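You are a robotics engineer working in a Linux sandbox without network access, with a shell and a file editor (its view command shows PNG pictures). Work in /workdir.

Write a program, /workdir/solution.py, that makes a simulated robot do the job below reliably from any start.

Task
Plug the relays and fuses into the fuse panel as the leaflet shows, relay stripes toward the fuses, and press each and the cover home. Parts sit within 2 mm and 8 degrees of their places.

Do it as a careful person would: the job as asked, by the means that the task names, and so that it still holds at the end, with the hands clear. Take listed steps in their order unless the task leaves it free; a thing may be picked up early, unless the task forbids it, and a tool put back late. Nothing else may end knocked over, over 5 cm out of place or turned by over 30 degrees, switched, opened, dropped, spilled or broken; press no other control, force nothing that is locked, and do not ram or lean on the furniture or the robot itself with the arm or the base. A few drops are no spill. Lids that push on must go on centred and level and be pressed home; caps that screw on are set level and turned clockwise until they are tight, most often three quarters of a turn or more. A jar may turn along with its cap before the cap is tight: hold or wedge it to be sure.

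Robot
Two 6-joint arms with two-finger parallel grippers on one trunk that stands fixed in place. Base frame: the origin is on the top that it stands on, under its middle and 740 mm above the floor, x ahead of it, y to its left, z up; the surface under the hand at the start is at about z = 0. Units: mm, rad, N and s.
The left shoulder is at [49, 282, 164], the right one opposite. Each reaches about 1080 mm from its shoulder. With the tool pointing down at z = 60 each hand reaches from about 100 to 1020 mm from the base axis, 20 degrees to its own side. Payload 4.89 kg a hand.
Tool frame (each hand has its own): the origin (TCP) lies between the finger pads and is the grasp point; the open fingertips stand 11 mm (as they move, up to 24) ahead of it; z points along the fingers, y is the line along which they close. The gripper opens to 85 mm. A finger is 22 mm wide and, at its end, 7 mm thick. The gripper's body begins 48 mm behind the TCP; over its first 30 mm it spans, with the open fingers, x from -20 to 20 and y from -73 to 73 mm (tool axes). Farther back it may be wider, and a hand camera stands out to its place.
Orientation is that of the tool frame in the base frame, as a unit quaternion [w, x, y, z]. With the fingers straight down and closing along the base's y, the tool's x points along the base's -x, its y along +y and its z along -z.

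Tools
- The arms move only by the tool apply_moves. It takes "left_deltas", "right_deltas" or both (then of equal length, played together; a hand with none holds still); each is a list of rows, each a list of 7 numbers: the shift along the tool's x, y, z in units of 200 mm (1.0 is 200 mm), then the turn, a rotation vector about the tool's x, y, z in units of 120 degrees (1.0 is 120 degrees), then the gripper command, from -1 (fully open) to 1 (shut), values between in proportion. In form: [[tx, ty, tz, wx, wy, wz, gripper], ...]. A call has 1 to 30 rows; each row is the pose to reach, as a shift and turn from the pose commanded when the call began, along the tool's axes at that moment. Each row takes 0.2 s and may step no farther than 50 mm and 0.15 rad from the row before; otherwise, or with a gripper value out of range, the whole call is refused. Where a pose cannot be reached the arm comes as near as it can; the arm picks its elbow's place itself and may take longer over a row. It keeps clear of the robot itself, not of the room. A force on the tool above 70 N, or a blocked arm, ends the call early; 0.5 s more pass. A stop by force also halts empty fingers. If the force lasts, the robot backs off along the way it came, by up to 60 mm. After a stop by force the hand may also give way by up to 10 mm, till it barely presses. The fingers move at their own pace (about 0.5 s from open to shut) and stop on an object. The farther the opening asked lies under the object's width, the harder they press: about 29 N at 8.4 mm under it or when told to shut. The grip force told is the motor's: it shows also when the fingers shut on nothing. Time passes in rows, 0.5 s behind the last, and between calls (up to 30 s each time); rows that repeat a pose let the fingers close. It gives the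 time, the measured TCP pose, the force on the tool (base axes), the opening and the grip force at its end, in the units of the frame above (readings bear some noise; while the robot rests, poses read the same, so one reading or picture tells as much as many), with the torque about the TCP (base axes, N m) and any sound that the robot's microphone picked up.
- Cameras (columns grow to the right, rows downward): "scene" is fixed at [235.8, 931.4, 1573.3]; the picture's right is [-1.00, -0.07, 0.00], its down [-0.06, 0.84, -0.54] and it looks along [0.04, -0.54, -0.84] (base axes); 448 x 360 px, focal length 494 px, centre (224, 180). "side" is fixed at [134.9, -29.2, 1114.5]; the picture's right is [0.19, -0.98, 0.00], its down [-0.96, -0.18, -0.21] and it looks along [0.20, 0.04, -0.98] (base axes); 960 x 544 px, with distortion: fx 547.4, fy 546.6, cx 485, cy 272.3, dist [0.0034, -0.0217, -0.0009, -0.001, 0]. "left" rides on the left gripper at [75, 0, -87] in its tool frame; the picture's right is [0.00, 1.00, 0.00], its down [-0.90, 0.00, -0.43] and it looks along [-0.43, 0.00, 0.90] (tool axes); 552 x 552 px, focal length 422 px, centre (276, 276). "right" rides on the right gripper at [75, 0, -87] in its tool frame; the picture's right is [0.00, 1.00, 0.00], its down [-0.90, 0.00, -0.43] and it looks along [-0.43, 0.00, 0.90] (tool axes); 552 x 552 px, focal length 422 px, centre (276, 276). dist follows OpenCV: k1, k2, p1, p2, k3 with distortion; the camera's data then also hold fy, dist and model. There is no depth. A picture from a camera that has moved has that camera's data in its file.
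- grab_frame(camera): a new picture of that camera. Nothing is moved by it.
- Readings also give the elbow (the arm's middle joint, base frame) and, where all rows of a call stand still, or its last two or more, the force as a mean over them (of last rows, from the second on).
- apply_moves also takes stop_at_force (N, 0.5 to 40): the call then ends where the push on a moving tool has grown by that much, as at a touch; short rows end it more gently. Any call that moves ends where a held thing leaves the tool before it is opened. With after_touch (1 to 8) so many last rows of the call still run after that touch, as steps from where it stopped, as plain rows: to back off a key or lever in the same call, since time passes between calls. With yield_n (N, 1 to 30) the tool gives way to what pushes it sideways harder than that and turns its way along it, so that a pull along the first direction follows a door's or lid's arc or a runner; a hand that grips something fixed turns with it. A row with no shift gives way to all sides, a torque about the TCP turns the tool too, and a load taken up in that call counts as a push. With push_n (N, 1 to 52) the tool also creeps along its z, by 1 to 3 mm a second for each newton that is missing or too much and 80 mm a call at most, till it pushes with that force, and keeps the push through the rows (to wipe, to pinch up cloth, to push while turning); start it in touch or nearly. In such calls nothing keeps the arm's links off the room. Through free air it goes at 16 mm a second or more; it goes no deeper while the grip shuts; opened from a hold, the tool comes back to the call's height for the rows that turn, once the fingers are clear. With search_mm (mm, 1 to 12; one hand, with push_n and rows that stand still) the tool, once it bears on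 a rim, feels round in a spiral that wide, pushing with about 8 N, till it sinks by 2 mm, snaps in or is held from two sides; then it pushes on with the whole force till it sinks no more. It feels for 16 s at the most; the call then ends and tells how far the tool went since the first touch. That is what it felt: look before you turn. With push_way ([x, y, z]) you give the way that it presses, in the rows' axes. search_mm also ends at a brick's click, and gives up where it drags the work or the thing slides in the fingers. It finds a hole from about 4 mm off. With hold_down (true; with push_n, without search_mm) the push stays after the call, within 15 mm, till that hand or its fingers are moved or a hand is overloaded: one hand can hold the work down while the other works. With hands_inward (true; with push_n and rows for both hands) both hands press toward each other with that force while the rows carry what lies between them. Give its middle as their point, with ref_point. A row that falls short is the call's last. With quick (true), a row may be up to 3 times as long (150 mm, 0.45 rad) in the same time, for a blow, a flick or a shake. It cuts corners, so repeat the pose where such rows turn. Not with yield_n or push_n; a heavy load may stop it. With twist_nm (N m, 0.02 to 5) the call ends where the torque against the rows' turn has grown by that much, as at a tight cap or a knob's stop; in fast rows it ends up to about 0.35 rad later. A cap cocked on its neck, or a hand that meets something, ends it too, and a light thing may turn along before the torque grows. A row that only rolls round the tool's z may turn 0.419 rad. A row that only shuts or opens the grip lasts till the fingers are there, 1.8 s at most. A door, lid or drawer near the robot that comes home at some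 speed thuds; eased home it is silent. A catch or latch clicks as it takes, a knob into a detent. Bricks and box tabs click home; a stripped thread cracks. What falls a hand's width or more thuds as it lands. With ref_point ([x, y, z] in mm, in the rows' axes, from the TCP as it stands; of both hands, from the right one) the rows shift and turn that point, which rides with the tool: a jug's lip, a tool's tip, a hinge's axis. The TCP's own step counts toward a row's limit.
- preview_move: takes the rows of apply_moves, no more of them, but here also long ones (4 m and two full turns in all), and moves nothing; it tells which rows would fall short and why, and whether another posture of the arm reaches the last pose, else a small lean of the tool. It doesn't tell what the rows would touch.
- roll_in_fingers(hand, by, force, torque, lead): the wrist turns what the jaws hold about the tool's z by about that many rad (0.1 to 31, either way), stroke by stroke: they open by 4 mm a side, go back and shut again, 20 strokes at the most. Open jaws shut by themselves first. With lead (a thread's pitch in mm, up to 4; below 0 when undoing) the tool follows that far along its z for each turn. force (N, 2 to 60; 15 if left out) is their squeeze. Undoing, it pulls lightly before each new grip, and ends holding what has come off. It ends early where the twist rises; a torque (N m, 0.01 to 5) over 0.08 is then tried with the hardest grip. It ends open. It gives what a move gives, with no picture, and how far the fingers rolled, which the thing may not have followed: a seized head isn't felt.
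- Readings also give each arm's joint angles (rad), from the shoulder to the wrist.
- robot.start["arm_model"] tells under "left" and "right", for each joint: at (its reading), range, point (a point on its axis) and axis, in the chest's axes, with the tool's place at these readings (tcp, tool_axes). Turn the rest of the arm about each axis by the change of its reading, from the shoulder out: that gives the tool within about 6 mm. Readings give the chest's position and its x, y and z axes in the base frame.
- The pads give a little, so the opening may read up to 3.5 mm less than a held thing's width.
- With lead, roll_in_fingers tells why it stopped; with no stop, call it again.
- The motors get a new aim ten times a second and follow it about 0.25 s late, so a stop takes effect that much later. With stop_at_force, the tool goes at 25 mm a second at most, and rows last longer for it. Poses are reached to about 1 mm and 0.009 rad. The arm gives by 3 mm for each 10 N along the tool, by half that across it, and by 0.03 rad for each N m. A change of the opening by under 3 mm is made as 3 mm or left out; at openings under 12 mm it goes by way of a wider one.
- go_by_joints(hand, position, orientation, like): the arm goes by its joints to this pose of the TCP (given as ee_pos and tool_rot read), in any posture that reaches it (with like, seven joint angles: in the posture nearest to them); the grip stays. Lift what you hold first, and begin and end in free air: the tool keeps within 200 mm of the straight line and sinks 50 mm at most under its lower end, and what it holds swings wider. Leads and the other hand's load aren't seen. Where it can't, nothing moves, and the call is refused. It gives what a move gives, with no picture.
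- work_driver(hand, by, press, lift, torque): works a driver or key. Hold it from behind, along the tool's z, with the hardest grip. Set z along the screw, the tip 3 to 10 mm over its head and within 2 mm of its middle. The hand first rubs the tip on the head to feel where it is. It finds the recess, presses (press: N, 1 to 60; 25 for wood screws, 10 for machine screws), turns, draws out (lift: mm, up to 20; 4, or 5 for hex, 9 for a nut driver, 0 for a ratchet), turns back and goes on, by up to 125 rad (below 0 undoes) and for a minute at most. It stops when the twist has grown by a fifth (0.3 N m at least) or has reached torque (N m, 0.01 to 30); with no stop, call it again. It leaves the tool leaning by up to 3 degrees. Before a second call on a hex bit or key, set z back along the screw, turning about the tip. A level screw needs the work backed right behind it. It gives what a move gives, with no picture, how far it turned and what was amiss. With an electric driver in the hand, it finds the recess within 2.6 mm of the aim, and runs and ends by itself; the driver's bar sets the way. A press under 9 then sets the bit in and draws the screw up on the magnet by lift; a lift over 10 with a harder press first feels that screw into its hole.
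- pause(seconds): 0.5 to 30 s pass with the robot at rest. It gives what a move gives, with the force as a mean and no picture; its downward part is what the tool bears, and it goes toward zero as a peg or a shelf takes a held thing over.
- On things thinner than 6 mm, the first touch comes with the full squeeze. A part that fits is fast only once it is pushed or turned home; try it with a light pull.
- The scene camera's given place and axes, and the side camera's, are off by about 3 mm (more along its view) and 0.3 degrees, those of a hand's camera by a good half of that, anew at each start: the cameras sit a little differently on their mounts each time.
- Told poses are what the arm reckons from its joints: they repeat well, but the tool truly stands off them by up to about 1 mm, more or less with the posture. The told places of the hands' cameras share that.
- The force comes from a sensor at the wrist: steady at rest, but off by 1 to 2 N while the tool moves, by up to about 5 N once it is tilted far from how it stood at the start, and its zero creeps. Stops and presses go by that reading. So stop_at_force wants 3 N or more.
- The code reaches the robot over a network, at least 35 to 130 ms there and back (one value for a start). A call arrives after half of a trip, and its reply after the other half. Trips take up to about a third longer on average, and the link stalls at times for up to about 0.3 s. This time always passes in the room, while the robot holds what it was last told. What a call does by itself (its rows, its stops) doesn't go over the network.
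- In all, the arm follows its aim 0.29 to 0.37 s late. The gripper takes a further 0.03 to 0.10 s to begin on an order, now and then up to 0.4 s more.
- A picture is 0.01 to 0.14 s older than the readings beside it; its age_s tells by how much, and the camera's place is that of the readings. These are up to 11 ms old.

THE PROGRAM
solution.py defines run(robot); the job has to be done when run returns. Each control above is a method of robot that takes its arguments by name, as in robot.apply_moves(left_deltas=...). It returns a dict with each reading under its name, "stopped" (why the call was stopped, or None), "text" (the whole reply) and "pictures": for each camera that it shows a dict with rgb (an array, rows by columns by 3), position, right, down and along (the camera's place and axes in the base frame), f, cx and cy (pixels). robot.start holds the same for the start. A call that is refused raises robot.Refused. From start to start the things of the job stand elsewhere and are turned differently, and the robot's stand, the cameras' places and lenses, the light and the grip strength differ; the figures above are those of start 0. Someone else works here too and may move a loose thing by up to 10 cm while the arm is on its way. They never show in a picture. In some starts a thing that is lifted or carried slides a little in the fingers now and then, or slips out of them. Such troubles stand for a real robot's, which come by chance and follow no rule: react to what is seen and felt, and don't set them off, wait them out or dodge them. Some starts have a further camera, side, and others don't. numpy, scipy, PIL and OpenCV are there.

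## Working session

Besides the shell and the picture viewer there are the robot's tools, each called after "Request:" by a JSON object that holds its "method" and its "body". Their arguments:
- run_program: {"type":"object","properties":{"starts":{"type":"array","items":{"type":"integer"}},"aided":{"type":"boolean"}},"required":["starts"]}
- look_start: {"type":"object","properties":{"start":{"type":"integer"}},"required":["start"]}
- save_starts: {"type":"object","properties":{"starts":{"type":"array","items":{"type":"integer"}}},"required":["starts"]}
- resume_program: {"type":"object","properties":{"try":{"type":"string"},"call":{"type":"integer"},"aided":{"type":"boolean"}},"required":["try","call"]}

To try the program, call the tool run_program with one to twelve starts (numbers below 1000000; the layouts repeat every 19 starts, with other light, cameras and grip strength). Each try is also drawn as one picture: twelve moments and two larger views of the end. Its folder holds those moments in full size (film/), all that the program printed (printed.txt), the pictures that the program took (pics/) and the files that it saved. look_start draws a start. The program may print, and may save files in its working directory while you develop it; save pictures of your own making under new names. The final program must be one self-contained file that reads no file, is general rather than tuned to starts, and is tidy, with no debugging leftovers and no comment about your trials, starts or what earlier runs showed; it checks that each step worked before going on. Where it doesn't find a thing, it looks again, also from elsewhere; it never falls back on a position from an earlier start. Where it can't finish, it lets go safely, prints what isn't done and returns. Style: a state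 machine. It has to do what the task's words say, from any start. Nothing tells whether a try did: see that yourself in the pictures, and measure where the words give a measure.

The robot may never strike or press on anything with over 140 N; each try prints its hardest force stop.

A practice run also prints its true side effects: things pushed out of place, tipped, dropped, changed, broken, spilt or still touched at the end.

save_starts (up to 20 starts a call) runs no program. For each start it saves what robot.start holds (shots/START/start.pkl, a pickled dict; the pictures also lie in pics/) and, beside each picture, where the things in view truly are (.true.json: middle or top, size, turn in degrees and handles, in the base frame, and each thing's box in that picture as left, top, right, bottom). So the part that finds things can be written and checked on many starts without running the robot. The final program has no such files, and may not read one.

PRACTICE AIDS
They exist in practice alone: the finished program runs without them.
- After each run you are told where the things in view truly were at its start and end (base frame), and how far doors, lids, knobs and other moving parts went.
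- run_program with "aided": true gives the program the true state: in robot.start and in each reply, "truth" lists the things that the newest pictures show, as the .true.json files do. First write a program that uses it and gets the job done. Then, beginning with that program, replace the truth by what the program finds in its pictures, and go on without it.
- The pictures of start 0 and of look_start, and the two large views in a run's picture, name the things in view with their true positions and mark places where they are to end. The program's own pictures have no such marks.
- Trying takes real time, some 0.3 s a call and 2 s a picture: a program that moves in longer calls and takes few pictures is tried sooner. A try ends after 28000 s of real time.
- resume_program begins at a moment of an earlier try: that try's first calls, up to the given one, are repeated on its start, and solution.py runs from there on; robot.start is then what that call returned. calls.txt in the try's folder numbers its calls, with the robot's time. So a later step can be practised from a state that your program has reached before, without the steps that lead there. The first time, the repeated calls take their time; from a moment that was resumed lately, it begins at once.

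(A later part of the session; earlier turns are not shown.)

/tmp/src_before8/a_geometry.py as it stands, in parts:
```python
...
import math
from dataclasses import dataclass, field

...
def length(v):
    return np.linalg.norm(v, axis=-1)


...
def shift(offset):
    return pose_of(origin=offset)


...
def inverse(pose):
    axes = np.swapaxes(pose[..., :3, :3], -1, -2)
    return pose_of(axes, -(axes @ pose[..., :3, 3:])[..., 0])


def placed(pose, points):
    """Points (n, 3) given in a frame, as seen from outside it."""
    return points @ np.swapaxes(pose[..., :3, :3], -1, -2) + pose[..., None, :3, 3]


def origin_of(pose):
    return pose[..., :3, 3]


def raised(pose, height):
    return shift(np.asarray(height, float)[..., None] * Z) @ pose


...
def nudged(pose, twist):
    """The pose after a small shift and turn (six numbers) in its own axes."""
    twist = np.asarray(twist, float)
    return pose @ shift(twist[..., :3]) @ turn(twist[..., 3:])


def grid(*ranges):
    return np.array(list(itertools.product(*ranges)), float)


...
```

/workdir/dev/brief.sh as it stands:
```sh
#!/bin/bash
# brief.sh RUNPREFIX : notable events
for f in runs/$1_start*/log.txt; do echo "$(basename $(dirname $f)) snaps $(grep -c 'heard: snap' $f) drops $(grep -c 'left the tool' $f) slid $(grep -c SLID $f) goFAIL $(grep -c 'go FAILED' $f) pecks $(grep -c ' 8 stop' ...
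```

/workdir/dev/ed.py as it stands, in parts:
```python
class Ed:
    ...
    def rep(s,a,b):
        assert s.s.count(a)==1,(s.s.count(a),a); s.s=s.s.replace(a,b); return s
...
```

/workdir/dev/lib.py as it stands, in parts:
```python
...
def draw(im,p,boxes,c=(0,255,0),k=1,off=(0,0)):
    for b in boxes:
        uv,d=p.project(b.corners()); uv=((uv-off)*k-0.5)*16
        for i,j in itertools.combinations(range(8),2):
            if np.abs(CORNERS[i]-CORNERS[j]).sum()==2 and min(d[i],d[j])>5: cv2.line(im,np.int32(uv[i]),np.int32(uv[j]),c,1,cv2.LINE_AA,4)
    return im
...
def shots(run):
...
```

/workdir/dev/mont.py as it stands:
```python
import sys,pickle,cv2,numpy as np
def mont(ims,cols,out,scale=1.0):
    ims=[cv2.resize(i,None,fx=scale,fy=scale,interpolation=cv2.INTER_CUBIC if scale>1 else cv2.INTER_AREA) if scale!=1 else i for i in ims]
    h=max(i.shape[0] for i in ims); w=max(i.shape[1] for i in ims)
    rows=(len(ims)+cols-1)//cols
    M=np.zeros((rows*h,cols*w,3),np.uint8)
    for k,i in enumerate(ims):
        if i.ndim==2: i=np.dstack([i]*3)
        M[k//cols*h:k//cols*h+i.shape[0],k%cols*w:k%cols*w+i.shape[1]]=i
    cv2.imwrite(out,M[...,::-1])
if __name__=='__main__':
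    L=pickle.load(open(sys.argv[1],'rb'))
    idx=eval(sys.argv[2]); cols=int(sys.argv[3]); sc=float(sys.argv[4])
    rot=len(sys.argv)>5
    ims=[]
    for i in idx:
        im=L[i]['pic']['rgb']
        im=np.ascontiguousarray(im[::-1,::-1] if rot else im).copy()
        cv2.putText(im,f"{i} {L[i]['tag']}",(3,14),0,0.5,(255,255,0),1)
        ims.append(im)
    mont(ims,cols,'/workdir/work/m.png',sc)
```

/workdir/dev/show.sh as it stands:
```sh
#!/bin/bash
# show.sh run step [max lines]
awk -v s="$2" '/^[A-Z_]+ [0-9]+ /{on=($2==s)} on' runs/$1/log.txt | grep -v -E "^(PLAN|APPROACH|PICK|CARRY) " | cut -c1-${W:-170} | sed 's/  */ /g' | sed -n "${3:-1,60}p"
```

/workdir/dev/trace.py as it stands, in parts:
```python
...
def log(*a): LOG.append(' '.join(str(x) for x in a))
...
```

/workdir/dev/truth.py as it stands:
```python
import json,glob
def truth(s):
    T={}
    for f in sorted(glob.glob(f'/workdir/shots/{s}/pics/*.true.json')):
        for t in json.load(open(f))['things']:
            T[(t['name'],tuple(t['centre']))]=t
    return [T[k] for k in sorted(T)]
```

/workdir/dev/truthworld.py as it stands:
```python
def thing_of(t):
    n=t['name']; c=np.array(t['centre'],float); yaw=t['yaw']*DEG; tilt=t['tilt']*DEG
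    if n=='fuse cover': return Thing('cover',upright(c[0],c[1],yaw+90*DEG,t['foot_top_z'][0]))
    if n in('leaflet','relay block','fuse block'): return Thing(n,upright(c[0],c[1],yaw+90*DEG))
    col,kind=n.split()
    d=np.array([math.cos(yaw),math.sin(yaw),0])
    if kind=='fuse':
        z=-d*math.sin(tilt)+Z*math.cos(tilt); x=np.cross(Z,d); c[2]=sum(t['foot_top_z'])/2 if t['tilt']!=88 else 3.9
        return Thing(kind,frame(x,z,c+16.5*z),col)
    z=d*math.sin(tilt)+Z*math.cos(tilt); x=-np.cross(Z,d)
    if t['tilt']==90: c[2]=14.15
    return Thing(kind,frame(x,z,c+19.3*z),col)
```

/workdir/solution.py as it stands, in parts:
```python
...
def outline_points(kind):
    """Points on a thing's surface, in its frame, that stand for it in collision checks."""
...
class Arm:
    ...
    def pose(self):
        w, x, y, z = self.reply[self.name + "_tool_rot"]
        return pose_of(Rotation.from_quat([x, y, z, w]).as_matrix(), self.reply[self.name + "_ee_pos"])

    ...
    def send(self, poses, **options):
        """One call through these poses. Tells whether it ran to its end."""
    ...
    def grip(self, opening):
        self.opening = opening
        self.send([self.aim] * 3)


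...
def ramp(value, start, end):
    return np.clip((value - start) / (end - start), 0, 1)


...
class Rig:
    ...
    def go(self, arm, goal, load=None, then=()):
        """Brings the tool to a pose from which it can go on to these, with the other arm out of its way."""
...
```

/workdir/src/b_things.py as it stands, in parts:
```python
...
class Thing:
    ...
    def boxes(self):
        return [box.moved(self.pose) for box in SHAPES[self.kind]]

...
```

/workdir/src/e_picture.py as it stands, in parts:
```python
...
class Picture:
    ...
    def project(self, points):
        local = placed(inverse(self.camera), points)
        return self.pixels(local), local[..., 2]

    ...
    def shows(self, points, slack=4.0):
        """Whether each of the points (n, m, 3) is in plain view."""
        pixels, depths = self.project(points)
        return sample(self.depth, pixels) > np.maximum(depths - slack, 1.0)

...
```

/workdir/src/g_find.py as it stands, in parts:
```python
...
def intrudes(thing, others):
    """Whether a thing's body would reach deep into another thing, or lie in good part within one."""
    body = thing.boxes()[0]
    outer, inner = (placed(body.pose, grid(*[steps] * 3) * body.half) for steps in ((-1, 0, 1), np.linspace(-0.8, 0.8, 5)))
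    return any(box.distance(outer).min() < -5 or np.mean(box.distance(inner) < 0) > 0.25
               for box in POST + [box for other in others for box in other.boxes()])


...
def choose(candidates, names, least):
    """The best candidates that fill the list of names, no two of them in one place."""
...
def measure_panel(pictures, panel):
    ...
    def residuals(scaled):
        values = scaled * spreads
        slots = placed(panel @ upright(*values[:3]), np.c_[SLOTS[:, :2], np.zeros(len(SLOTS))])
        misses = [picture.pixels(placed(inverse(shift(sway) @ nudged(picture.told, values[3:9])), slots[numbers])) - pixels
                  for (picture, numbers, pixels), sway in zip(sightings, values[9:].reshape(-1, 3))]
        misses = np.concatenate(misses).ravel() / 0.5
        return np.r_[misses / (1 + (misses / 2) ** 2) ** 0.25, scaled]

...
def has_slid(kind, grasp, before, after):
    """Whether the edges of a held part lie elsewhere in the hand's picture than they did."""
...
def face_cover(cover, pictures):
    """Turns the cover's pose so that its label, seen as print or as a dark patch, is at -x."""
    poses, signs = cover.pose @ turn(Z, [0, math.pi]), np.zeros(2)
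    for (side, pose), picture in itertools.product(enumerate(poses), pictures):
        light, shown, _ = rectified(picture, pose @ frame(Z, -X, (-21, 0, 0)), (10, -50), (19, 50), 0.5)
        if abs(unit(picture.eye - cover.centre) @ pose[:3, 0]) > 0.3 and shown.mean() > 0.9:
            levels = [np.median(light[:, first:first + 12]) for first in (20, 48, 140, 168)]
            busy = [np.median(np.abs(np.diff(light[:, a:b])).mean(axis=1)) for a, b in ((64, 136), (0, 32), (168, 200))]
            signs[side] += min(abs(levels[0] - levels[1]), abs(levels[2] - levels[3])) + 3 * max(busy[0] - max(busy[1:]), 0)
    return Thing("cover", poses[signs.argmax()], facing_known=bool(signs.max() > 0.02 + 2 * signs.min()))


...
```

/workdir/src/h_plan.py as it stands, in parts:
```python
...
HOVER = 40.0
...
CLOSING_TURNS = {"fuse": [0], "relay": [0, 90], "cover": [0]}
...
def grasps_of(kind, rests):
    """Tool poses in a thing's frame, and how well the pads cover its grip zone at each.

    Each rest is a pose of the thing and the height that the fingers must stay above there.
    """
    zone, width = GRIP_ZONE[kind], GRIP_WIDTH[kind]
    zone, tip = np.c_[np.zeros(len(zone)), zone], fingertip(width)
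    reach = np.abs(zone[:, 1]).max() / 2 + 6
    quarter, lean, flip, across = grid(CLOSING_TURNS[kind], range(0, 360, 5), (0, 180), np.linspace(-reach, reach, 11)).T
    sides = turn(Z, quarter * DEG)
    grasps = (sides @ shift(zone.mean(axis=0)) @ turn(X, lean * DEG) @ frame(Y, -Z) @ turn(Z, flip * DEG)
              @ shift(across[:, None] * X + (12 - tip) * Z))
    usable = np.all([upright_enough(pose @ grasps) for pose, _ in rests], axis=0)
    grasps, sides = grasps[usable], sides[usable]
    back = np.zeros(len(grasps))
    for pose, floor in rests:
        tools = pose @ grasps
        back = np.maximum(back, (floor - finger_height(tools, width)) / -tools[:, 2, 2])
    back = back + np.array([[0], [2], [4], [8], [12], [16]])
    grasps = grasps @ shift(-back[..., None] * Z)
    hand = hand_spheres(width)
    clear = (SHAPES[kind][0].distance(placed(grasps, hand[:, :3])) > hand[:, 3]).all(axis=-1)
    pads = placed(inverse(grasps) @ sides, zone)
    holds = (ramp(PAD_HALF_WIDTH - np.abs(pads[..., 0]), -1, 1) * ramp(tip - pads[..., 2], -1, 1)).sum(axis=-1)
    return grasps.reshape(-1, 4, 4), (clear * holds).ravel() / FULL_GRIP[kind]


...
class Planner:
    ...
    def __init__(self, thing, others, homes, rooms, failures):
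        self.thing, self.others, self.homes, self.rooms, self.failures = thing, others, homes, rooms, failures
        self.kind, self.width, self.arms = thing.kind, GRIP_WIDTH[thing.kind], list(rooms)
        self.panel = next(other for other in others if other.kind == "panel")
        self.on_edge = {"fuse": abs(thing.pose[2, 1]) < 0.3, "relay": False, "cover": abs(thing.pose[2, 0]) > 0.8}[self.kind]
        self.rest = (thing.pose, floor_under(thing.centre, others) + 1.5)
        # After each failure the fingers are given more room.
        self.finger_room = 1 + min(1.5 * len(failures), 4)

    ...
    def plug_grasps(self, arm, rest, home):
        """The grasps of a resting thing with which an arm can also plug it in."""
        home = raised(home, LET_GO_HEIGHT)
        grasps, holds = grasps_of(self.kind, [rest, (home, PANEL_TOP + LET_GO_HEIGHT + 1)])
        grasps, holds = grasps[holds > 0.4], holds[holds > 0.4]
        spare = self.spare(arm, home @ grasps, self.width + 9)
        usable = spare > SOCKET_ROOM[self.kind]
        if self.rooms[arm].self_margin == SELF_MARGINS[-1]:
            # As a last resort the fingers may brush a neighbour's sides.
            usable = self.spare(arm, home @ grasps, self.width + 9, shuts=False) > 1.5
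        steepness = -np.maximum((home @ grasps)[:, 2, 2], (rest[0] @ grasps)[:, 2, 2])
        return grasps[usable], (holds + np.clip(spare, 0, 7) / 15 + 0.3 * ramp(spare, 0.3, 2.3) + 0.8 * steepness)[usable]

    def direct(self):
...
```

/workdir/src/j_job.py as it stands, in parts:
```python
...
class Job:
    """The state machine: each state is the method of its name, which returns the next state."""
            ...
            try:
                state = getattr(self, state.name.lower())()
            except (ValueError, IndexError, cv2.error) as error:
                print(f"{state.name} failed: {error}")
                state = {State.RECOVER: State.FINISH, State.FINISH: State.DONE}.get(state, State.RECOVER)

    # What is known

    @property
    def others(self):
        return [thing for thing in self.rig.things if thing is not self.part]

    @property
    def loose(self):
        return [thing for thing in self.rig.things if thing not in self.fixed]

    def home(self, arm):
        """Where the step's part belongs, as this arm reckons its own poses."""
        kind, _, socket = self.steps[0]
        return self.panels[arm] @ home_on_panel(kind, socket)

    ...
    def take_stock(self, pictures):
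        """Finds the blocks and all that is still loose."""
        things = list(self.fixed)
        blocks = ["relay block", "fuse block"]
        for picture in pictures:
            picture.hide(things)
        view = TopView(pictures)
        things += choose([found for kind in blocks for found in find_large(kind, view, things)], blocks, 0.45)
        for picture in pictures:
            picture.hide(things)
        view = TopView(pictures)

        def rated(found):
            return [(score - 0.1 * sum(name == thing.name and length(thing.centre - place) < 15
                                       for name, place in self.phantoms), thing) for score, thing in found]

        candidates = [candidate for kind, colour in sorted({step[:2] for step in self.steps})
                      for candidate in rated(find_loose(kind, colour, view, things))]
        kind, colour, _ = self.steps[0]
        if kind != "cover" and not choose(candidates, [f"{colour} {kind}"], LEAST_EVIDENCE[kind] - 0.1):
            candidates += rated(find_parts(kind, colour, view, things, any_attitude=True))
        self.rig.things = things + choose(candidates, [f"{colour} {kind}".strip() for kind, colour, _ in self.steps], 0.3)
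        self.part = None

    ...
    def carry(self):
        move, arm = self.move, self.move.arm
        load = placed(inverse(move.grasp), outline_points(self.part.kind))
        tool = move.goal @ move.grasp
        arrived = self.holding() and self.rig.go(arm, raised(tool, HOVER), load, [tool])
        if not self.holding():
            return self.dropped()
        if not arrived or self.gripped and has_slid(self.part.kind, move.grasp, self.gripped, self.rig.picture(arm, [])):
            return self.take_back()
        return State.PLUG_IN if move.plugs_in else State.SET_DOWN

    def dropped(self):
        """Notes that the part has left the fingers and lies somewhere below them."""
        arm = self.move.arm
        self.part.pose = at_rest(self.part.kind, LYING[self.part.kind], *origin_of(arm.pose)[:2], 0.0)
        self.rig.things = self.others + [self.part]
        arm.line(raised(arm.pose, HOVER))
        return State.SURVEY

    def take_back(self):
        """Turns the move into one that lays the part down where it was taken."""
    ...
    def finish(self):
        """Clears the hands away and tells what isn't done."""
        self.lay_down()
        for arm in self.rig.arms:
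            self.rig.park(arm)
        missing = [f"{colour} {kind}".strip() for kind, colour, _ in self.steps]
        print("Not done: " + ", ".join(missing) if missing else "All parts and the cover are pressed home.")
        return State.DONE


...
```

```bash
cd /workdir; python3 - <<'EOF'
exec(open('dev/ed.py').read())
with Ed('src/a_geometry.py') as e:
    e.rep("from dataclasses import dataclass, field","from dataclasses import dataclass")
with Ed('src/g_find.py') as e:
    e.rep('''    outer, inner = (placed(body.pose, grid(*[steps] * 3) * body.half) for steps in ((-1, 0, 1), np.linspace(-0.8, 0.8, 5)))
''','''    outer, inner = (placed(body.pose, grid(*[steps] * 3) * body.half)
                    for steps in ((-1, 0, 1), np.linspace(-0.8, 0.8, 5)))
''')
    e.rep('''        misses = [picture.pixels(placed(inverse(shift(sway) @ nudged(picture.told, values[3:9])), slots[numbers])) - pixels
                  for (picture, numbers, pixels), sway in zip(sightings, values[9:].reshape(-1, 3))]
''','''        misses = []
        for (picture, numbers, pixels), sway in zip(sightings, values[9:].reshape(-1, 3)):
            camera = shift(sway) @ nudged(picture.told, values[3:9])
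            misses.append(picture.pixels(placed(inverse(camera), slots[numbers])) - pixels)
''')
    e.rep('''            signs[side] += min(abs(levels[0] - levels[1]), abs(levels[2] - levels[3])) + 3 * max(busy[0] - max(busy[1:]), 0)
''','''            signs[side] += min(abs(levels[0] - levels[1]), abs(levels[2] - levels[3]))
            signs[side] += 3 * max(busy[0] - max(busy[1:]), 0)
''')
with Ed('src/h_plan.py') as e:
    e.rep('''    quarter, lean, flip, across = grid(CLOSING_TURNS[kind], range(0, 360, 5), (0, 180), np.linspace(-reach, reach, 11)).T
''','''    quarter, lean, flip, across = grid(CLOSING_TURNS[kind], range(0, 360, 5), (0, 180),
                                       np.linspace(-reach, reach, 11)).T
''')
    e.rep('''        self.on_edge = {"fuse": abs(thing.pose[2, 1]) < 0.3, "relay": False, "cover": abs(thing.pose[2, 0]) > 0.8}[self.kind]
''','''        up = np.abs(thing.pose[2])
        self.on_edge = {"fuse": up[1] < 0.3, "relay": False, "cover": up[0] > 0.8}[self.kind]
''')
    e.rep('''        return grasps[usable], (holds + np.clip(spare, 0, 7) / 15 + 0.3 * ramp(spare, 0.3, 2.3) + 0.8 * steepness)[usable]
''','''        merits = holds + np.clip(spare, 0, 7) / 15 + 0.3 * ramp(spare, 0.3, 2.3) + 0.8 * steepness
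        return grasps[usable], merits[usable]
''')
with Ed('src/j_job.py') as e:
    e.rep('''        self.rig.things = things + choose(candidates, [f"{colour} {kind}".strip() for kind, colour, _ in self.steps], 0.3)
''','''        self.rig.things = things + choose(candidates, self.missing, 0.3)
''')
    e.rep('''    def home(self, arm):''','''    @property
    def missing(self):
        return [f"{colour} {kind}".strip() for kind, colour, _ in self.steps]

    def home(self, arm):''')
    e.rep('''        missing = [f"{colour} {kind}".strip() for kind, colour, _ in self.steps]
        print("Not done: " + ", ".join(missing) if missing else''','''        print("Not done: " + ", ".join(self.missing) if self.steps else''')
    e.rep('''        if not arrived or self.gripped and has_slid(self.part.kind, move.grasp, self.gripped, self.rig.picture(arm, [])):
            return self.take_back()
''','''        if not arrived:
            return self.take_back()
        if self.gripped and has_slid(self.part.kind, move.grasp, self.gripped, self.rig.picture(arm, [])):
            return self.take_back()
''')
EOF
cat > dev/stress.py <<'EOF'

# ---- experiment: let parts go on their way now and then
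import random
_rnd=random.Random()
def _carry(self):
    move,arm=self.move,self.move.arm
    if _rnd.random()>(0.3 if move.plugs_in else 0.15) or CUR.get('dropped',{}).get(len(self.steps),0)>=1: return _old_carry(self)
    CUR.setdefault('dropped',{})[len(self.steps)]=1
    load = placed(inverse(move.grasp), outline_points(self.part.kind)); tool=move.goal@move.grasp
    follow=arm.follow; did=[]
    def part(path):
        if not arm.opening and arm.gap>20:
            i=int(_rnd.uniform(0.25,0.97)*len(path)); did.append(1)
            follow(path[:i+1]); log('    INDUCED drop at',origin_of(arm.pose).round())
            arm.opening=arm.gap+14; arm.send([path[min(i+k,len(path)-1)] for k in (1,2,3,3)]); arm.grip(0); return False
        return follow(path)
    arm.follow=part
    self.rig.go(arm, raised(tool, HOVER), load, [tool]); del arm.follow
    return self.dropped() if did else _old_carry(self)
_old_carry=Job.carry; Job.carry=_carry
EOF
./build.sh; awk 'length>120' solution.py; ./build.sh dev/trace.py dev/stress.py
```

```text
(no output)
```

Request:
{"method": "run_program", "body": {"starts": [230,231,232,233,234,235], "aided": true}}

```text
start 230: the program ran to its end; ended at 3092 s after 1599 calls; force stops 0; side effects: none; picture: runs/038_start230/film.png
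truly, at the start (base frame, mm): black relay middle [202.0, 181.0, 14.0], turned -101.0 degrees; blue relay middle [358.0, 373.0, 14.0], turned -22.0 degrees; black relay middle [438.0, 160.0, 14.0], turned 114.0 degrees; white relay middle [228.0, 110.0, 14.0], turned -29.0 degrees; blue relay middle [290.0, 105.0, 14.0], turned 38.0 degrees; green fuse middle [445.0, -381.0, 4.0], turned 137.0 degrees; yellow fuse middle [199.0, -289.0, 4.0], turned -90.0 degrees; red fuse middle [481.0, -310.0, 4.0], turned 85.0 degrees; green fuse middle [209.0, -183.0, 4.0], turned -3.0 degrees; orange fuse middle [134.0, -91.0, 4.0], turned 98.0 degrees; blue fuse middle [193.0, -409.0, 4.0], turned -23.0 degrees; yellow fuse middle [431.0, -291.0, 4.0], turned -170.0 degrees; orange fuse middle [403.0, -117.0, 4.0], turned -24.0 degrees; fuse cover middle [477.0, -77.0, 14.0], turned 100.0 degrees; leaflet middle [642.0, 8.0, 133.0], turned -90.0 degrees; fuse block middle [320.0, -335.0, 11.0], turned -90.0 degrees
truly, at the end (base frame, mm): black relay middle [354.0, -60.0, 34.0], turned -89.0 degrees; blue relay middle [354.0, -12.0, 34.0], turned -90.0 degrees; black relay middle [354.0, 36.0, 34.0], turned -90.0 degrees; white relay middle [354.0, -108.0, 34.0], turned -90.0 degrees; blue relay middle [354.0, -156.0, 34.0], turned -90.0 degrees; green fuse middle [290.0, 34.0, 31.0], turned 90.0 degrees; yellow fuse middle [290.0, -128.0, 31.0], turned -90.0 degrees; red fuse middle [290.0, -19.0, 31.0], turned 90.0 degrees; green fuse middle [290.0, -47.0, 31.0], turned -90.0 degrees; orange fuse middle [290.0, -74.0, 31.0], turned -90.0 degrees; blue fuse middle [290.0, -101.0, 31.0], turned 90.0 degrees; yellow fuse middle [290.0, 7.0, 31.0], turned 90.0 degrees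; orange fuse middle [290.0, -155.0, 31.0], turned 90.0 degrees; fuse cover middle [290.0, -60.0, 40.0], turned -90.0 degrees
All parts and the cover are pressed home.
S lip lip lip lFlSlFlip lFlSlSlFlFlFlFlip lSlip lSlDlFlFlip lip lFlSlFlip lSlip lDlFlip lip lFlFlip C lSKFlip  t3092 r1536

start 231: the program ran to its end; ended at 5217 s after 2748 calls; force stops 0; side effects: none; picture: runs/038_start231/film.png
truly, at the start (base frame, mm): black relay middle [203.0, 181.0, 14.0], turned -166.0 degrees; blue relay middle [214.0, -8.0, 14.0], turned -39.0 degrees; black relay middle [217.0, 103.0, 14.0], turned -93.0 degrees; white relay middle [378.0, 315.0, 14.0], turned 151.0 degrees; blue relay middle [352.0, 35.0, 19.0], turned 6.0 degrees; green fuse middle [196.0, -100.0, 4.0], turned -175.0 degrees; yellow fuse middle [214.0, -275.0, 4.0], turned -165.0 degrees; red fuse middle [434.0, -407.0, 4.0], turned 9.0 degrees; green fuse middle [175.0, -363.0, 4.0], turned 138.0 degrees; orange fuse middle [461.0, -319.0, 4.0], turned -19.0 degrees; blue fuse middle [496.0, -398.0, 4.0], turned -47.0 degrees; yellow fuse middle [383.0, -260.0, 4.0], turned -34.0 degrees; orange fuse middle [500.0, -179.0, 4.0], turned -28.0 degrees; fuse cover middle [449.0, -21.0, 14.0], turned 99.0 degrees; leaflet middle [639.0, -110.0, 133.0], turned -90.0 degrees; relay block middle [320.0, 175.0, 11.0], turned -90.0 degrees
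truly, at the end (base frame, mm): black relay middle [354.0, -14.0, 34.0], turned -90.0 degrees; blue relay middle [354.0, -62.0, 34.0], turned -90.0 degrees; black relay middle [354.0, -110.0, 34.0], turned -90.0 degrees; white relay middle [354.0, -158.0, 34.0], turned -90.0 degrees; blue relay middle [354.0, -206.0, 34.0], turned -90.0 degrees; green fuse middle [290.0, -15.0, 31.0], turned 90.0 degrees; yellow fuse middle [290.0, -42.0, 31.0], turned -90.0 degrees; red fuse middle [290.0, -70.0, 31.0], turned 90.0 degrees; green fuse middle [290.0, -96.0, 31.0], turned 90.0 degrees; orange fuse middle [290.0, -123.0, 31.0], turned 90.0 degrees; blue fuse middle [290.0, -150.0, 31.0], turned 90.0 degrees; yellow fuse middle [290.0, -177.0, 31.0], turned 90.0 degrees; orange fuse middle [290.0, -204.0, 31.0], turned -90.0 degrees; fuse cover middle [290.0, -110.0, 40.0], turned -89.0 degrees
All parts and the cover are pressed home.
S lSlllFlip lip lip lSlSlFlip lFlSlDlSlip lSlFlSlFlip lFlip lSlFlip lDlip lFlSlFlSlDlDlDlDlDlDlDllFlSlFlip lip lFlSlDlFlip lFlip C lSKFlFlFlFlSKFlSKFlSKFlSKFlSKFlSKFlip  t5218 r2815

start 232: the program ran to its end; ended at 4855 s after 2067 calls; force stops 0; side effects: none; picture: runs/038_start232/film.png
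truly, at the start (base frame, mm): black relay middle [185.0, 358.0, 14.0], turned -3.0 degrees; blue relay middle [166.0, -3.0, 14.0], turned -4.0 degrees; black relay middle [361.0, 240.0, 14.0], turned 128.0 degrees; white relay middle [212.0, 99.0, 14.0], turned 105.0 degrees; blue relay middle [178.0, 307.0, 14.0], turned 97.0 degrees; green fuse middle [177.0, -277.0, 4.0], turned 136.0 degrees; yellow fuse middle [527.0, -327.0, 4.0], turned -130.0 degrees; red fuse middle [326.0, -503.0, 4.0], turned -147.0 degrees; green fuse middle [183.0, -454.0, 4.0], turned 64.0 degrees; orange fuse middle [368.0, -102.0, 4.0], turned -64.0 degrees; blue fuse middle [437.0, -268.0, 4.0], turned 75.0 degrees; yellow fuse middle [458.0, -413.0, 4.0], turned 81.0 degrees; orange fuse middle [373.0, -286.0, 4.0], turned -32.0 degrees; fuse cover middle [400.0, 62.0, 14.0], turned 80.0 degrees; leaflet middle [590.0, -50.0, 133.0], turned -92.0 degrees; relay block middle [270.0, 225.0, 11.0], turned -90.0 degrees
truly, at the end (base frame, mm): black relay middle [304.0, -60.0, 34.0], turned -90.0 degrees; blue relay middle [304.0, -12.0, 34.0], turned -90.0 degrees; black relay middle [304.0, 36.0, 34.0], turned -90.0 degrees; white relay middle [304.0, -108.0, 34.0], turned -89.0 degrees; blue relay middle [304.0, -156.0, 34.0], turned -90.0 degrees; green fuse middle [240.0, 35.0, 31.0], turned 90.0 degrees; yellow fuse middle [240.0, -127.0, 31.0], turned 90.0 degrees; red fuse middle [261.0, -65.0, 40.0], turned -78.0 degrees; green fuse middle [240.0, -46.0, 31.0], turned 90.0 degrees; orange fuse middle [240.0, -74.0, 31.0], turned -90.0 degrees; blue fuse middle [437.0, -268.0, 4.0], turned 75.0 degrees; yellow fuse middle [240.0, 8.0, 31.0], turned 90.0 degrees;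 orange fuse middle [240.0, -154.0, 31.0], turned 90.0 degrees; fuse cover middle [400.0, 62.0, 14.0], turned 80.0 degrees
Not done: red fuse, blue fuse, cover
S lFlip lip lFlSlip lFlip lFlSlDlFlip lFlSlip lDlip lDlSlip lDlDlDlDllFlip lFlSlFlip lFlip lFlSlDlDlDlSlDlDlDlDlDlDlDlDlDlDlDlDlDlDlDlDlDlDlDlDlDlDlSlDl t4855 r2966

start 233: the program ran to its end; ended at 3854 s after 1917 calls; force stops 0; side effects: none; picture: runs/038_start233/film.png
truly, at the start (base frame, mm): black relay middle [305.0, 187.0, 14.0], turned 75.0 degrees; blue relay middle [257.0, 45.0, 14.0], turned -153.0 degrees; black relay middle [107.0, 226.0, 14.0], turned 171.0 degrees; white relay middle [94.0, 170.0, 14.0], turned -20.0 degrees; blue relay middle [217.0, 291.0, 14.0], turned -134.0 degrees; green fuse middle [282.0, -530.0, 4.0], turned -178.0 degrees; yellow fuse middle [267.0, -267.0, 4.0], turned 83.0 degrees; red fuse middle [67.0, -71.0, 4.0], turned -138.0 degrees; green fuse middle [69.0, -239.0, 4.0], turned 139.0 degrees; orange fuse middle [330.0, -379.0, 4.0], turned 5.0 degrees; blue fuse middle [381.0, -308.0, 4.0], turned 22.0 degrees; yellow fuse middle [305.0, -46.0, 4.0], turned 171.0 degrees; orange fuse middle [394.0, -460.0, 4.0], turned 161.0 degrees; fuse cover middle [355.0, -110.0, 14.0], turned -90.0 degrees; leaflet middle [539.0, -110.0, 133.0], turned -90.0 degrees; fuse block middle [220.0, -385.0, 11.0], turned -90.0 degrees
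truly, at the end (base frame, mm): black relay middle [254.0, -14.0, 34.0], turned -90.0 degrees; blue relay middle [254.0, -206.0, 34.0], turned -90.0 degrees; black relay middle [254.0, -110.0, 34.0], turned -90.0 degrees; white relay middle [254.0, -158.0, 34.0], turned -90.0 degrees; blue relay middle [254.0, -62.0, 34.0], turned -90.0 degrees; green fuse middle [190.0, -16.0, 31.0], turned 90.0 degrees; yellow fuse middle [190.0, -178.0, 31.0], turned 90.0 degrees; red fuse middle [190.0, -70.0, 31.0], turned -90.0 degrees; green fuse middle [190.0, -97.0, 31.0], turned 90.0 degrees; orange fuse middle [190.0, -205.0, 31.0], turned 90.0 degrees; blue fuse middle [190.0, -151.0, 31.0], turned 90.0 degrees; yellow fuse middle [190.0, -43.0, 31.0], turned -90.0 degrees; orange fuse middle [190.0, -124.0, 31.0], turned 90.0 degrees; fuse cover middle [190.0, -110.0, 40.0], turned -90.0 degrees
All parts and the cover are pressed home.
S lFlSlFlip lip lFlFlSlFlip lDlFlip lFlip lFlSlDllSlFlip lDlip lSlSlFlip lFlip lip lFlSlDlFlip lDlDlSlFlSlDlFlip lSlSlFlip C lip  t3854 r2179

start 234: the program ran to its end; ended at 4029 s after 1957 calls; force stops 0; side effects: none; picture: runs/038_start234/film.png
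truly, at the start (base frame, mm): black relay middle [401.0, -82.0, 14.0], turned -108.0 degrees; blue relay middle [302.0, 164.0, 14.0], turned 78.0 degrees; black relay middle [145.0, 53.0, 14.0], turned -9.0 degrees; white relay middle [330.0, 287.0, 14.0], turned -8.0 degrees; blue relay middle [137.0, 149.0, 14.0], turned -5.0 degrees; green fuse middle [378.0, -337.0, 4.0], turned -71.0 degrees; yellow fuse middle [345.0, -487.0, 4.0], turned -102.0 degrees; red fuse middle [313.0, -390.0, 4.0], turned 177.0 degrees; green fuse middle [321.0, -290.0, 4.0], turned 146.0 degrees; orange fuse middle [76.0, -265.0, 4.0], turned -6.0 degrees; blue fuse middle [390.0, -198.0, 4.0], turned -97.0 degrees; yellow fuse middle [132.0, -216.0, 4.0], turned 57.0 degrees; orange fuse middle [387.0, -269.0, 4.0], turned 61.0 degrees; fuse cover middle [332.0, -9.0, 14.0], turned 94.0 degrees; leaflet middle [539.0, -110.0, 133.0], turned -90.0 degrees; fuse block middle [220.0, -385.0, 11.0], turned -90.0 degrees
truly, at the end (base frame, mm): black relay middle [254.0, -110.0, 34.0], turned -89.0 degrees; blue relay middle [254.0, -206.0, 34.0], turned -90.0 degrees; black relay middle [254.0, -14.0, 34.0], turned -90.0 degrees; white relay middle [254.0, -158.0, 34.0], turned -90.0 degrees; blue relay middle [254.0, -62.0, 34.0], turned -90.0 degrees; green fuse middle [190.0, -15.0, 31.0], turned -90.0 degrees; yellow fuse middle [190.0, -42.0, 31.0], turned -90.0 degrees; red fuse middle [191.0, -92.0, 30.0], turned -47.0 degrees; green fuse middle [169.0, -113.0, 40.0], turned 158.0 degrees; orange fuse middle [190.0, -204.0, 31.0], turned 90.0 degrees; blue fuse middle [394.0, -194.0, 4.0], turned -102.0 degrees; yellow fuse middle [190.0, -177.0, 31.0], turned -90.0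 degrees; orange fuse middle [190.0, -123.0, 31.0], turned 90.0 degrees; fuse cover middle [352.0, -6.0, 14.0], turned 101.0 degrees
Not done: red fuse, blue fuse, cover
S lip lFlip lFlSlFlip lDlFlip lSlSlFlFlip lFlSlip lFlip lip lip lFlip lDlFlSlFlSlFlip lSlDlSlDllDllDllSlSlSlSlSlSlSlSlS t4028 r2721

start 235: the program ran to its end; ended at 2117 s after 1061 calls; force stops 0; side effects: none; picture: runs/038_start235/film.png
truly, at the start (base frame, mm): black relay middle [265.0, -67.0, 14.0], turned -142.0 degrees; blue relay middle [419.0, 98.0, 14.0], turned -103.0 degrees; black relay middle [506.0, 184.0, 14.0], turned -166.0 degrees; white relay middle [322.0, 115.0, 14.0], turned -174.0 degrees; blue relay middle [259.0, 263.0, 14.0], turned 17.0 degrees; green fuse middle [278.0, -392.0, 4.0], turned 127.0 degrees; yellow fuse middle [184.0, -102.0, 4.0], turned 104.0 degrees; red fuse middle [181.0, -255.0, 4.0], turned 32.0 degrees; green fuse middle [204.0, -33.0, 4.0], turned -53.0 degrees; orange fuse middle [234.0, -175.0, 4.0], turned -74.0 degrees; blue fuse middle [473.0, -384.0, 4.0], turned 33.0 degrees; yellow fuse middle [470.0, -245.0, 4.0], turned 41.0 degrees; orange fuse middle [462.0, -96.0, 4.0], turned 92.0 degrees; fuse cover middle [539.0, -313.0, 14.0], turned 88.0 degrees; leaflet middle [689.0, -33.0, 133.0], turned -92.0 degrees; relay block middle [432.0, 257.0, 11.0], turned -101.0 degrees
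truly, at the end (base frame, mm): black relay middle [404.0, -60.0, 34.0], turned -90.0 degrees; blue relay middle [404.0, -156.0, 34.0], turned -90.0 degrees; black relay middle [404.0, 36.0, 34.0], turned -90.0 degrees; white relay middle [363.0, 28.0, 47.0], turned -123.0 degrees; blue relay middle [404.0, -12.0, 34.0], turned -90.0 degrees; green fuse middle [278.0, -392.0, 4.0], turned 127.0 degrees; yellow fuse middle [184.0, -102.0, 4.0], turned 104.0 degrees; red fuse middle [181.0, -255.0, 4.0], turned 32.0 degrees; green fuse middle [204.0, -33.0, 4.0], turned -53.0 degrees; orange fuse middle [234.0, -175.0, 4.0], turned -74.0 degrees; blue fuse middle [473.0, -384.0, 4.0], turned 33.0 degrees; yellow fuse middle [470.0, -245.0, 4.0], turned 41.0 degrees; orange fuse middle [462.0, -96.0, 4.0], turned 92.0 degrees; fuse cover middle [539.0, -313.0, 14.0], turned 88.0 degrees
Not done: white relay, yellow fuse, yellow fuse, green fuse, green fuse, orange fuse, orange fuse, red fuse, blue fuse, cover
S lFlSllip lFlip lip lSlFlip lSlSlSllSlSlSlSlSlSlSlS t2117 r1942
```

```bash
cd /workdir; dev/brief.sh 038; grep -c INDUCED runs/038*/log.txt
```

```text
038_start230 snaps 14 drops 0 slid 2 goFAIL 10 pecks 28
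038_start231 snaps 14 drops 5 slid 1 goFAIL 22 pecks 27
038_start232 snaps 11 drops 0 slid 0 goFAIL 19 pecks 21
038_start233 snaps 14 drops 4 slid 0 goFAIL 14 pecks 27
038_start234 snaps 11 drops 1 slid 1 goFAIL 12 pecks 32
 #1458 l [ 113.8 -125.4 47.5] F [-0.6 -0.2 1.3] gap 0.0 5 left hand out of reach, approached as far as the arm can: row 23 (row 23: the arm would meet the robot's body; s
038_start235 snaps 4 drops 0 slid 0 goFAIL 3 pecks 8
runs/038_start230/log.txt:7
runs/038_start231/log.txt:8
runs/038_start232/log.txt:6
runs/038_start233/log.txt:6
runs/038_start234/log.txt:5
runs/038_start235/log.txt:3
```

```bash
cd /workdir; cat > dev/track.py <<'EOF'
exec(open('/workdir/dev/lib.py').read())
# track.py RUN NAME [from shot]: true places of a part whenever they change
S,pic=shots(sys.argv[1]); seen=[]
for i,s in enumerate(S):
    for t in s['truth'] or []:
        k=(t['centre'],t['yaw'],t['tilt'])
        if t['name']==sys.argv[2] and not any(length(np.array(k[0])-o[0])<2 and abs(k[2]-o[2])<5 for o in seen):
            seen.append(k)
            if i>=int(sys.argv[3] if len(sys.argv)>3 else 0): print(i,s['state'],s['call'],k)
EOF
OMP_NUM_THREADS=1 python dev/track.py 038_start235 "white relay"; W=200 dev/show.sh 038_start235 4 1,45; cat dev/pics.py
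```

```text
0 FIND_PANEL 9 ([322.0, 115.0, 14.0], -174.0, 90)
29 SURVEY 127 ([321.0, 128.0, 14.0], -166.0, 90)
99 SURVEY 455 ([363.0, 28.0, 47.0], -123.0, 170)
LOCATE 4 ('relay', 'white') #432 t802 r406
 examine pic 95 [314.7 127.1 14. ] z [-10. -2. 0.] ev 0.70 False
 examine pic 96 [314.5 127. 14. ] z [-10. -3. 0.] ev 0.62 True
 move right plug lean 30 open 44.0 merit 2.09 to [ 404.7 -107.6 53.6]
 refit pic 97 [1.2 0.4 0. ] 1.0deg ev 0.52
 INDUCED drop at [374. -43. 103.]
 go FAILED right [ 404.7 -120.7 89.9] at [376.8 -52.3 103.9]
SURVEY 4 #452 t834 r424
 stock 18 [('fuse block', 371, -334), ('relay block', 433, 256), ('yellow fuse', 186, -106), ('blue fuse', 469, -386), ('orange fuse', 463, -101), ('green fuse', 201, -28), ('yellow fuse', 467, -24
LOCATE 4 ('relay', 'white') #496 t888 r462
 examine pic 113 [779.9 509.1 23.9] z [-7. -6. 5.] ev 0.33 False
 examine pic 114 [794.7 521.9 23.9] z [-5. -3. -8.] ev 0.29 False
SURVEY 4 #502 t907 r482
 stock 18 [('relay block', 433, 256), ('fuse block', 371, -334), ('blue fuse', 469, -386), ('red fuse', 177, -257), ('green fuse', 282, -396), ('orange fuse', 233, -168), ('green fuse', 201, -28), 
LOCATE 4 ('relay', 'white') #546 t973 r531
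 examine pic 129 [ 782.9 -554.7 20.7] z [-5. -0. -9.] ev 0.56 False
 examine pic 130 [ 780.4 -554.4 20.7] z [-6. -1. -8.] ev 0.42 False
 examine pic 131 [ 786.1 -564.6 14. ] z [-0. 10. 0.] ev 0.31 False
 examine pic 132 [ 789.2 -571.6 14. ] z [-8. -6. 0.] ev 0.36 False
SURVEY 4 #558 t1006 r586
 stock 18 [('relay block', 432, 256), ('fuse block', 371, -334), ('blue fuse', 469, -386), ('yellow fuse', 467, -248), ('orange fuse', 233, -168), ('orange fuse', 463, -101), ('red fuse', 177, -257
LOCATE 4 ('relay', 'white') #602 t1074 r625
 examine pic 147 [ 792.5 -278.4 14. ] z [-10. -0. 0.] ev 0.43 False
LOCATE 4 ('relay', 'white') #607 t1091 r632
 examine pic 148 [ 711. -264.6 53.5] z [-0. -8. -6.] ev 0.54 False
 examine pic 149 [ 700.5 -265.3 53.4] z [-0. -8. -6.] ev 0.49 False
 examine pic 150 [ 725.8 -259. 25.1] z [-10. 0. 0.] ev 0.31 False
 examine pic 151 [ 728.7 -266.9 52.3] z [ 0. -10. -0.] ev 0.34 False
SURVEY 4 #619 t1116 r674
 stock 18 [('relay block', 433, 256), ('fuse block', 371, -334), ('yellow fuse', 466, -248), ('orange fuse', 233, -168), ('blue fuse', 468, -386), ('red fuse', 177, -257), ('orange fuse', 463, -101
LOCATE 4 ('relay', 'white') #666 t1198 r713
 examine pic 166 [ -68.2 -526.8 25.1] z [-1. 7. 7.] ev 0.46 False
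 examine pic 167 [ -66.6 -536.3 25.2] z [10. 0. 1.] ev 0.37 False
 examine pic 168 [ -66.2 -513.1 24.2] z [-0. 7. 7.] ev 0.40 False
 examine pic 169 [ -56.1 -506.6 26.9] z [ 0. -9. -5.] ev 0.26 False
SURVEY 4 #685 t1264 r754
 examine pic 183 [599.6 169.7 30.8] z [-2. 2. 10.] ev 0.44 False
 examine pic 183 [ 593.9 -211.9 54.4] z [-9. -0. -4.] ev 0.37 False
 examine pic 183 [ 591.9 -133.3 31.2] z [-9. -1. 4.] ev 0.46 False
 examine pic 183 [587.6 -88.1 26.9] z [ 0. -9. -4.] ev 0.42 False
 examine pic 183 [ 600.5 -145.1 53.4] z [-4. 5. -7.] ev 0.40 False
 examine pic 183 [ -62.9 -668.5 24.8] z [ 3. -8. 5.] ev 0.47 False
 examine pic 183 [ -42.5 -509.9 14. ] z [ 1. 10. 0.] ev 0.48 False
 examine pic 183 [ -14.5 -680.8 22.7] z [ 9. -1. -3.] ev 0.53 False
 examine pic 183 [602.8 169.4 34.6] z [ 3. 10. -1.] ev 0.43 False
exec(open('/workdir/dev/lib.py').read())
# pics.py size cols run:i,j,k ...   crops around the believed part
W=int(sys.argv[1]); ims=[]
for a in sys.argv[3:]:
    run,idx=a.split(':'); S,pic=shots(run)
    for i in eval(f'[{idx}]'):
        s=S[i]; p=pic(i,False); t=Thing(*s['part']) if s['part'] else None
        if s['state']=='CARRY': t.pose=s['pose']@inverse(s['grasp'])
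        uv=p.project(t.centre[None])[0][0] if t and W<552 else np.array([276.,276]); uv=np.clip(uv,W/2,552-W/2)
        im=np.uint8(255*(cv2.getRectSubPix(p.rgb,(W,W),tuple(map(float,uv-0.5)))/255.)**0.75)
        if t: draw(im,p,t.boxes(),off=uv-W/2)
        cv2.putText(im,f"{run[-2:]}:{i} {s['state']}",(2,12),0,0.4,(255,255,0)); ims.append(im)
mont(ims,int(sys.argv[2]),'work/m.png',1 if W<552 else 0.65)
```

```bash
cd /workdir; cat > dev/at.py <<'EOF'
exec(open('/workdir/dev/lib.py').read())
# at.py RUN x,y,z from to [count] [half]: enlarged crops of the pictures that show a point best
run=sys.argv[1]; S,pic=shots(run); c=np.array(eval(sys.argv[2]),float); n=int(sys.argv[5]) if len(sys.argv)>5 else 8; H=float(sys.argv[6]) if len(sys.argv)>6 else 60
C=[]
for i in range(int(sys.argv[3]),min(int(sys.argv[4]),len(S))):
    p=pic(i,False)
    if p.shows(c[None,None])[0,0]: C.append((length(p.eye-c),i,p))
ims=[]
for d,i,p in sorted(sorted(C,key=lambda c:c[0])[:n],key=lambda c:c[1]):
    uv=p.project(c[None])[0][0]; W=int(2*H*p.focal/d)
    im=cv2.resize(np.uint8(255*(cv2.getRectSubPix(p.rgb,(W,W),tuple(map(float,uv-0.5)))/255.)**0.75),(300,300),interpolation=cv2.INTER_CUBIC)
    s=S[i]
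    if s['part'] and s['state']!='SURVEY': draw(im,p,Thing(*s['part']).boxes(),k=300/W,off=uv-W/2)
    cv2.putText(im,f"{i} {s['state']} d{d:.0f}",(2,12),0,0.4,(255,255,0)); ims.append(im)
mont(ims,4,'work/m.png',1)
EOF
OMP_NUM_THREADS=1 python dev/at.py 038_start235 363,28,47 98 200 8 70
```

```text
(no output)
```

View /workdir/work/m.png

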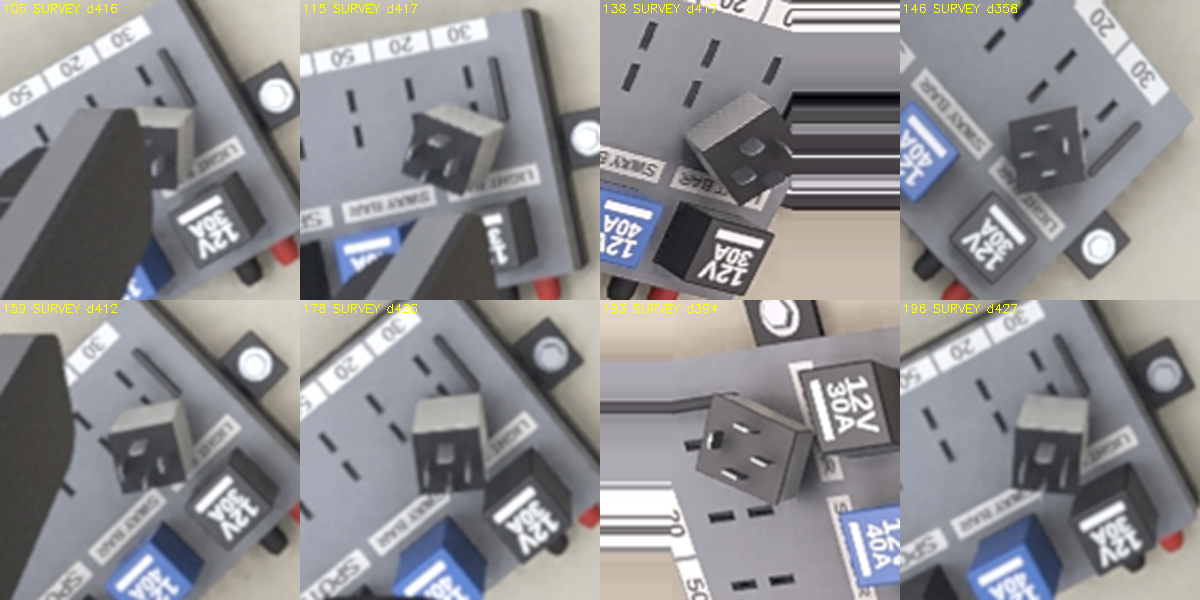

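```bash
cd /workdir; export OMP_NUM_THREADS=1; python dev/track.py 038_start232 "red fuse"; W=150 dev/show.sh 038_start232 11 1,200 | grep -vE "^(DRAG|LOCATE)|stock" | head -50 | cut -c1-130
```

```text
0 FIND_PANEL 9 ([326.0, -503.0, 4.0], -147.0, 88)
234 LOCATE 1268 ([420.0, -186.0, 4.0], -90.0, 88)
238 SURVEY 1293 ([246.0, -64.0, 40.0], -73.0, 88)
257 LOCATE 1364 ([249.0, -64.0, 40.0], -76.0, 88)
267 LOCATE 1412 ([258.0, -63.0, 40.0], -85.0, 88)
290 LOCATE 1498 ([246.0, -62.0, 40.0], -84.0, 88)
305 LOCATE 1564 ([255.0, -58.0, 40.0], -87.0, 88)
315 LOCATE 1610 ([249.0, -60.0, 40.0], -87.0, 88)
325 LOCATE 1664 ([252.0, -61.0, 40.0], -87.0, 88)
335 LOCATE 1709 ([243.0, -62.0, 40.0], -87.0, 88)
355 LOCATE 1799 ([249.0, -62.0, 40.0], -89.0, 88)
360 LOCATE 1822 ([252.0, -58.0, 40.0], -86.0, 88)
365 LOCATE 1845 ([255.0, -62.0, 40.0], -83.0, 88)
 examine pic 231 [ 330.7 -501.4 4.2] z [8. 5. 0.] ev 0.90 True
 examine pic 232 [ 330.9 -501.1 4.2] z [8. 5. 0.] ev 0.81 True
 move right fetch lean 13 open 45.1 merit 1.19 to [ 420. -169. 4.6]
 refit pic 233 [1. 0.6 0. ] 0.8deg ev 0.75
SET_DOWN 11 #1261 t2601 r1286
 #1263 r [ 419.8 -174.8 26.6] F [-0.5 1.8 2.6] gap 29.3 4 stop 
 examine pic 234 [ 420.2 -181.3 4.2] z [ 0. 10. 0.] ev 0.86 True
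 examine pic 235 [ 420.3 -181. 4.2] z [ 0. 10. 0.] ev 0.81 True
 move left plug lean 48 open 45.1 merit 1.89 to [239.3 -21.2 48. ]
 refit pic 236 [-0.4 -1.9 0. ] 0.5deg ev 0.82
 INDUCED drop at [270. -61. 137.]
 go FAILED left [239.3 -41. 97.4] at [263.2 -57.1 137.9]
SURVEY 11 #1287 t2647 r1305
 examine pic 251 [332.3 34.9 11.5] z [ 5. 1. -9.] ev 0.60 True
 examine pic 251 [250.9 -62.2 40.2] z [-10. -3. 0.] ev 0.71 False
 examine pic 251 [332.3 34.8 11.5] z [ 5. 1. -9.] ev 0.60 True
 examine pic 252 [251.8 -63. 40.2] z [10. 3. 0.] ev 0.81 False
 examine pic 253 [251.5 -63.2 40.2] z [10. 3. 0.] ev 0.75 False
 examine pic 254 [251.5 -63.3 40.2] z [10. 3. 0.] ev 0.71 False
 examine pic 255 [251.4 -63.3 40.2] z [10. 3. 0.] ev 0.71 False
 move left drag lean 0 open 0.0 merit 0.00 to [281.6 -56.7 40.2]
 refit pic 256 [-0.4 0. 0. ] 1.1deg ev 0.66
 #1359 l [251.5 -63.2 79.2] F [0.6 0.2 0.1] gap 0.0 3.5 stop 
 #1360 l [270.4 -60.2 80.4] F [-2.6 -0.6 8.1] gap 0.0 5 
 examine pic 257 [253.9 -64.3 40.2] z [10. 2. 0.] ev 0.89 False
 examine pic 258 [253.4 -64.1 40.2] z [10. 2. 0.] ev 0.73 False
 examine pic 259 [253.6 -64.1 40.2] z [10. 2. 0.] ev 0.70 False
 examine pic 260 [253.8 -64. 40.2] z [10. 2. 0.] ev 0.68 False
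 move right drag lean 0 open 0.0 merit 0.00 to [284.1 -58. 40.2]
 refit pic 261 [0.3 1.2 0. ] 1.1deg ev 0.73
 #1382 r [254.3 -63.5 78.4] F [-0.8 1.3 2.6] gap 0.0 3.5 stop 
 #1383 r [274.6 -60. 81.2] F [-0.9 1.3 7.3] gap 0.0 5 
 examine pic 262 [251.8 -61.7 40. ] z [10. 1. -0.] ev 0.84 False
 examine pic 263 [252.9 -63.8 40.2] z [10. 1. 0.] ev 0.72 False
 examine pic 264 [252.4 -64.5 40.2] z [10. 1. 0.] ev 0.64 False
 examine pic 265 [251.9 -64.4 40.2] z [10. 1. 0.] ev 0.65 False
 move left drag lean 0 open 0.0 merit 0.00 to [282.6 -59.8 40.2]
 refit pic 266 [-0.2 -0.8 0. ] 0.1deg ev 0.80
 #1407 l [251.7 -64.7 79.1] F [ 1. -0.8 0.5] gap 0.0 3.5 stop 
 #1408 l [272. -61.1 79.2] F [ 0. -1.4 5.2] gap 0.0 5 
 examine pic 267 [262.4 -64. 40.2] z [10. 1. 0.] ev 0.87 False
 examine pic 268 [262.6 -64. 40.2] z [10. 1. 0.] ev 0.79 False
 examine pic 269 [262.6 -64. 40.2] z [10. 1. 0.] ev 0.75 False
 examine pic 270 [262.5 -64. 40.2] z [10. 1. 0.] ev 0.73 False
SURVEY 11 #1422 t3014 r1612
 examine pic 284 [327.6 36.8 4.4] z [ 0. 10. 0.] ev 0.43 False
 examine pic 284 [263.5 -63.4 40.2] z [-10. -1. 0.] ev 0.71 False
 examine pic 284 [327.6 36.9 4.4] z [ 0. 10. 0.] ev 0.43 False
 examine pic 285 [264.7 -63.5 40.2] z [10. 1. 0.] ev 0.79 False
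 examine pic 286 [264.2 -63.3 40.2] z [10. 1. 0.] ev 0.76 False
```

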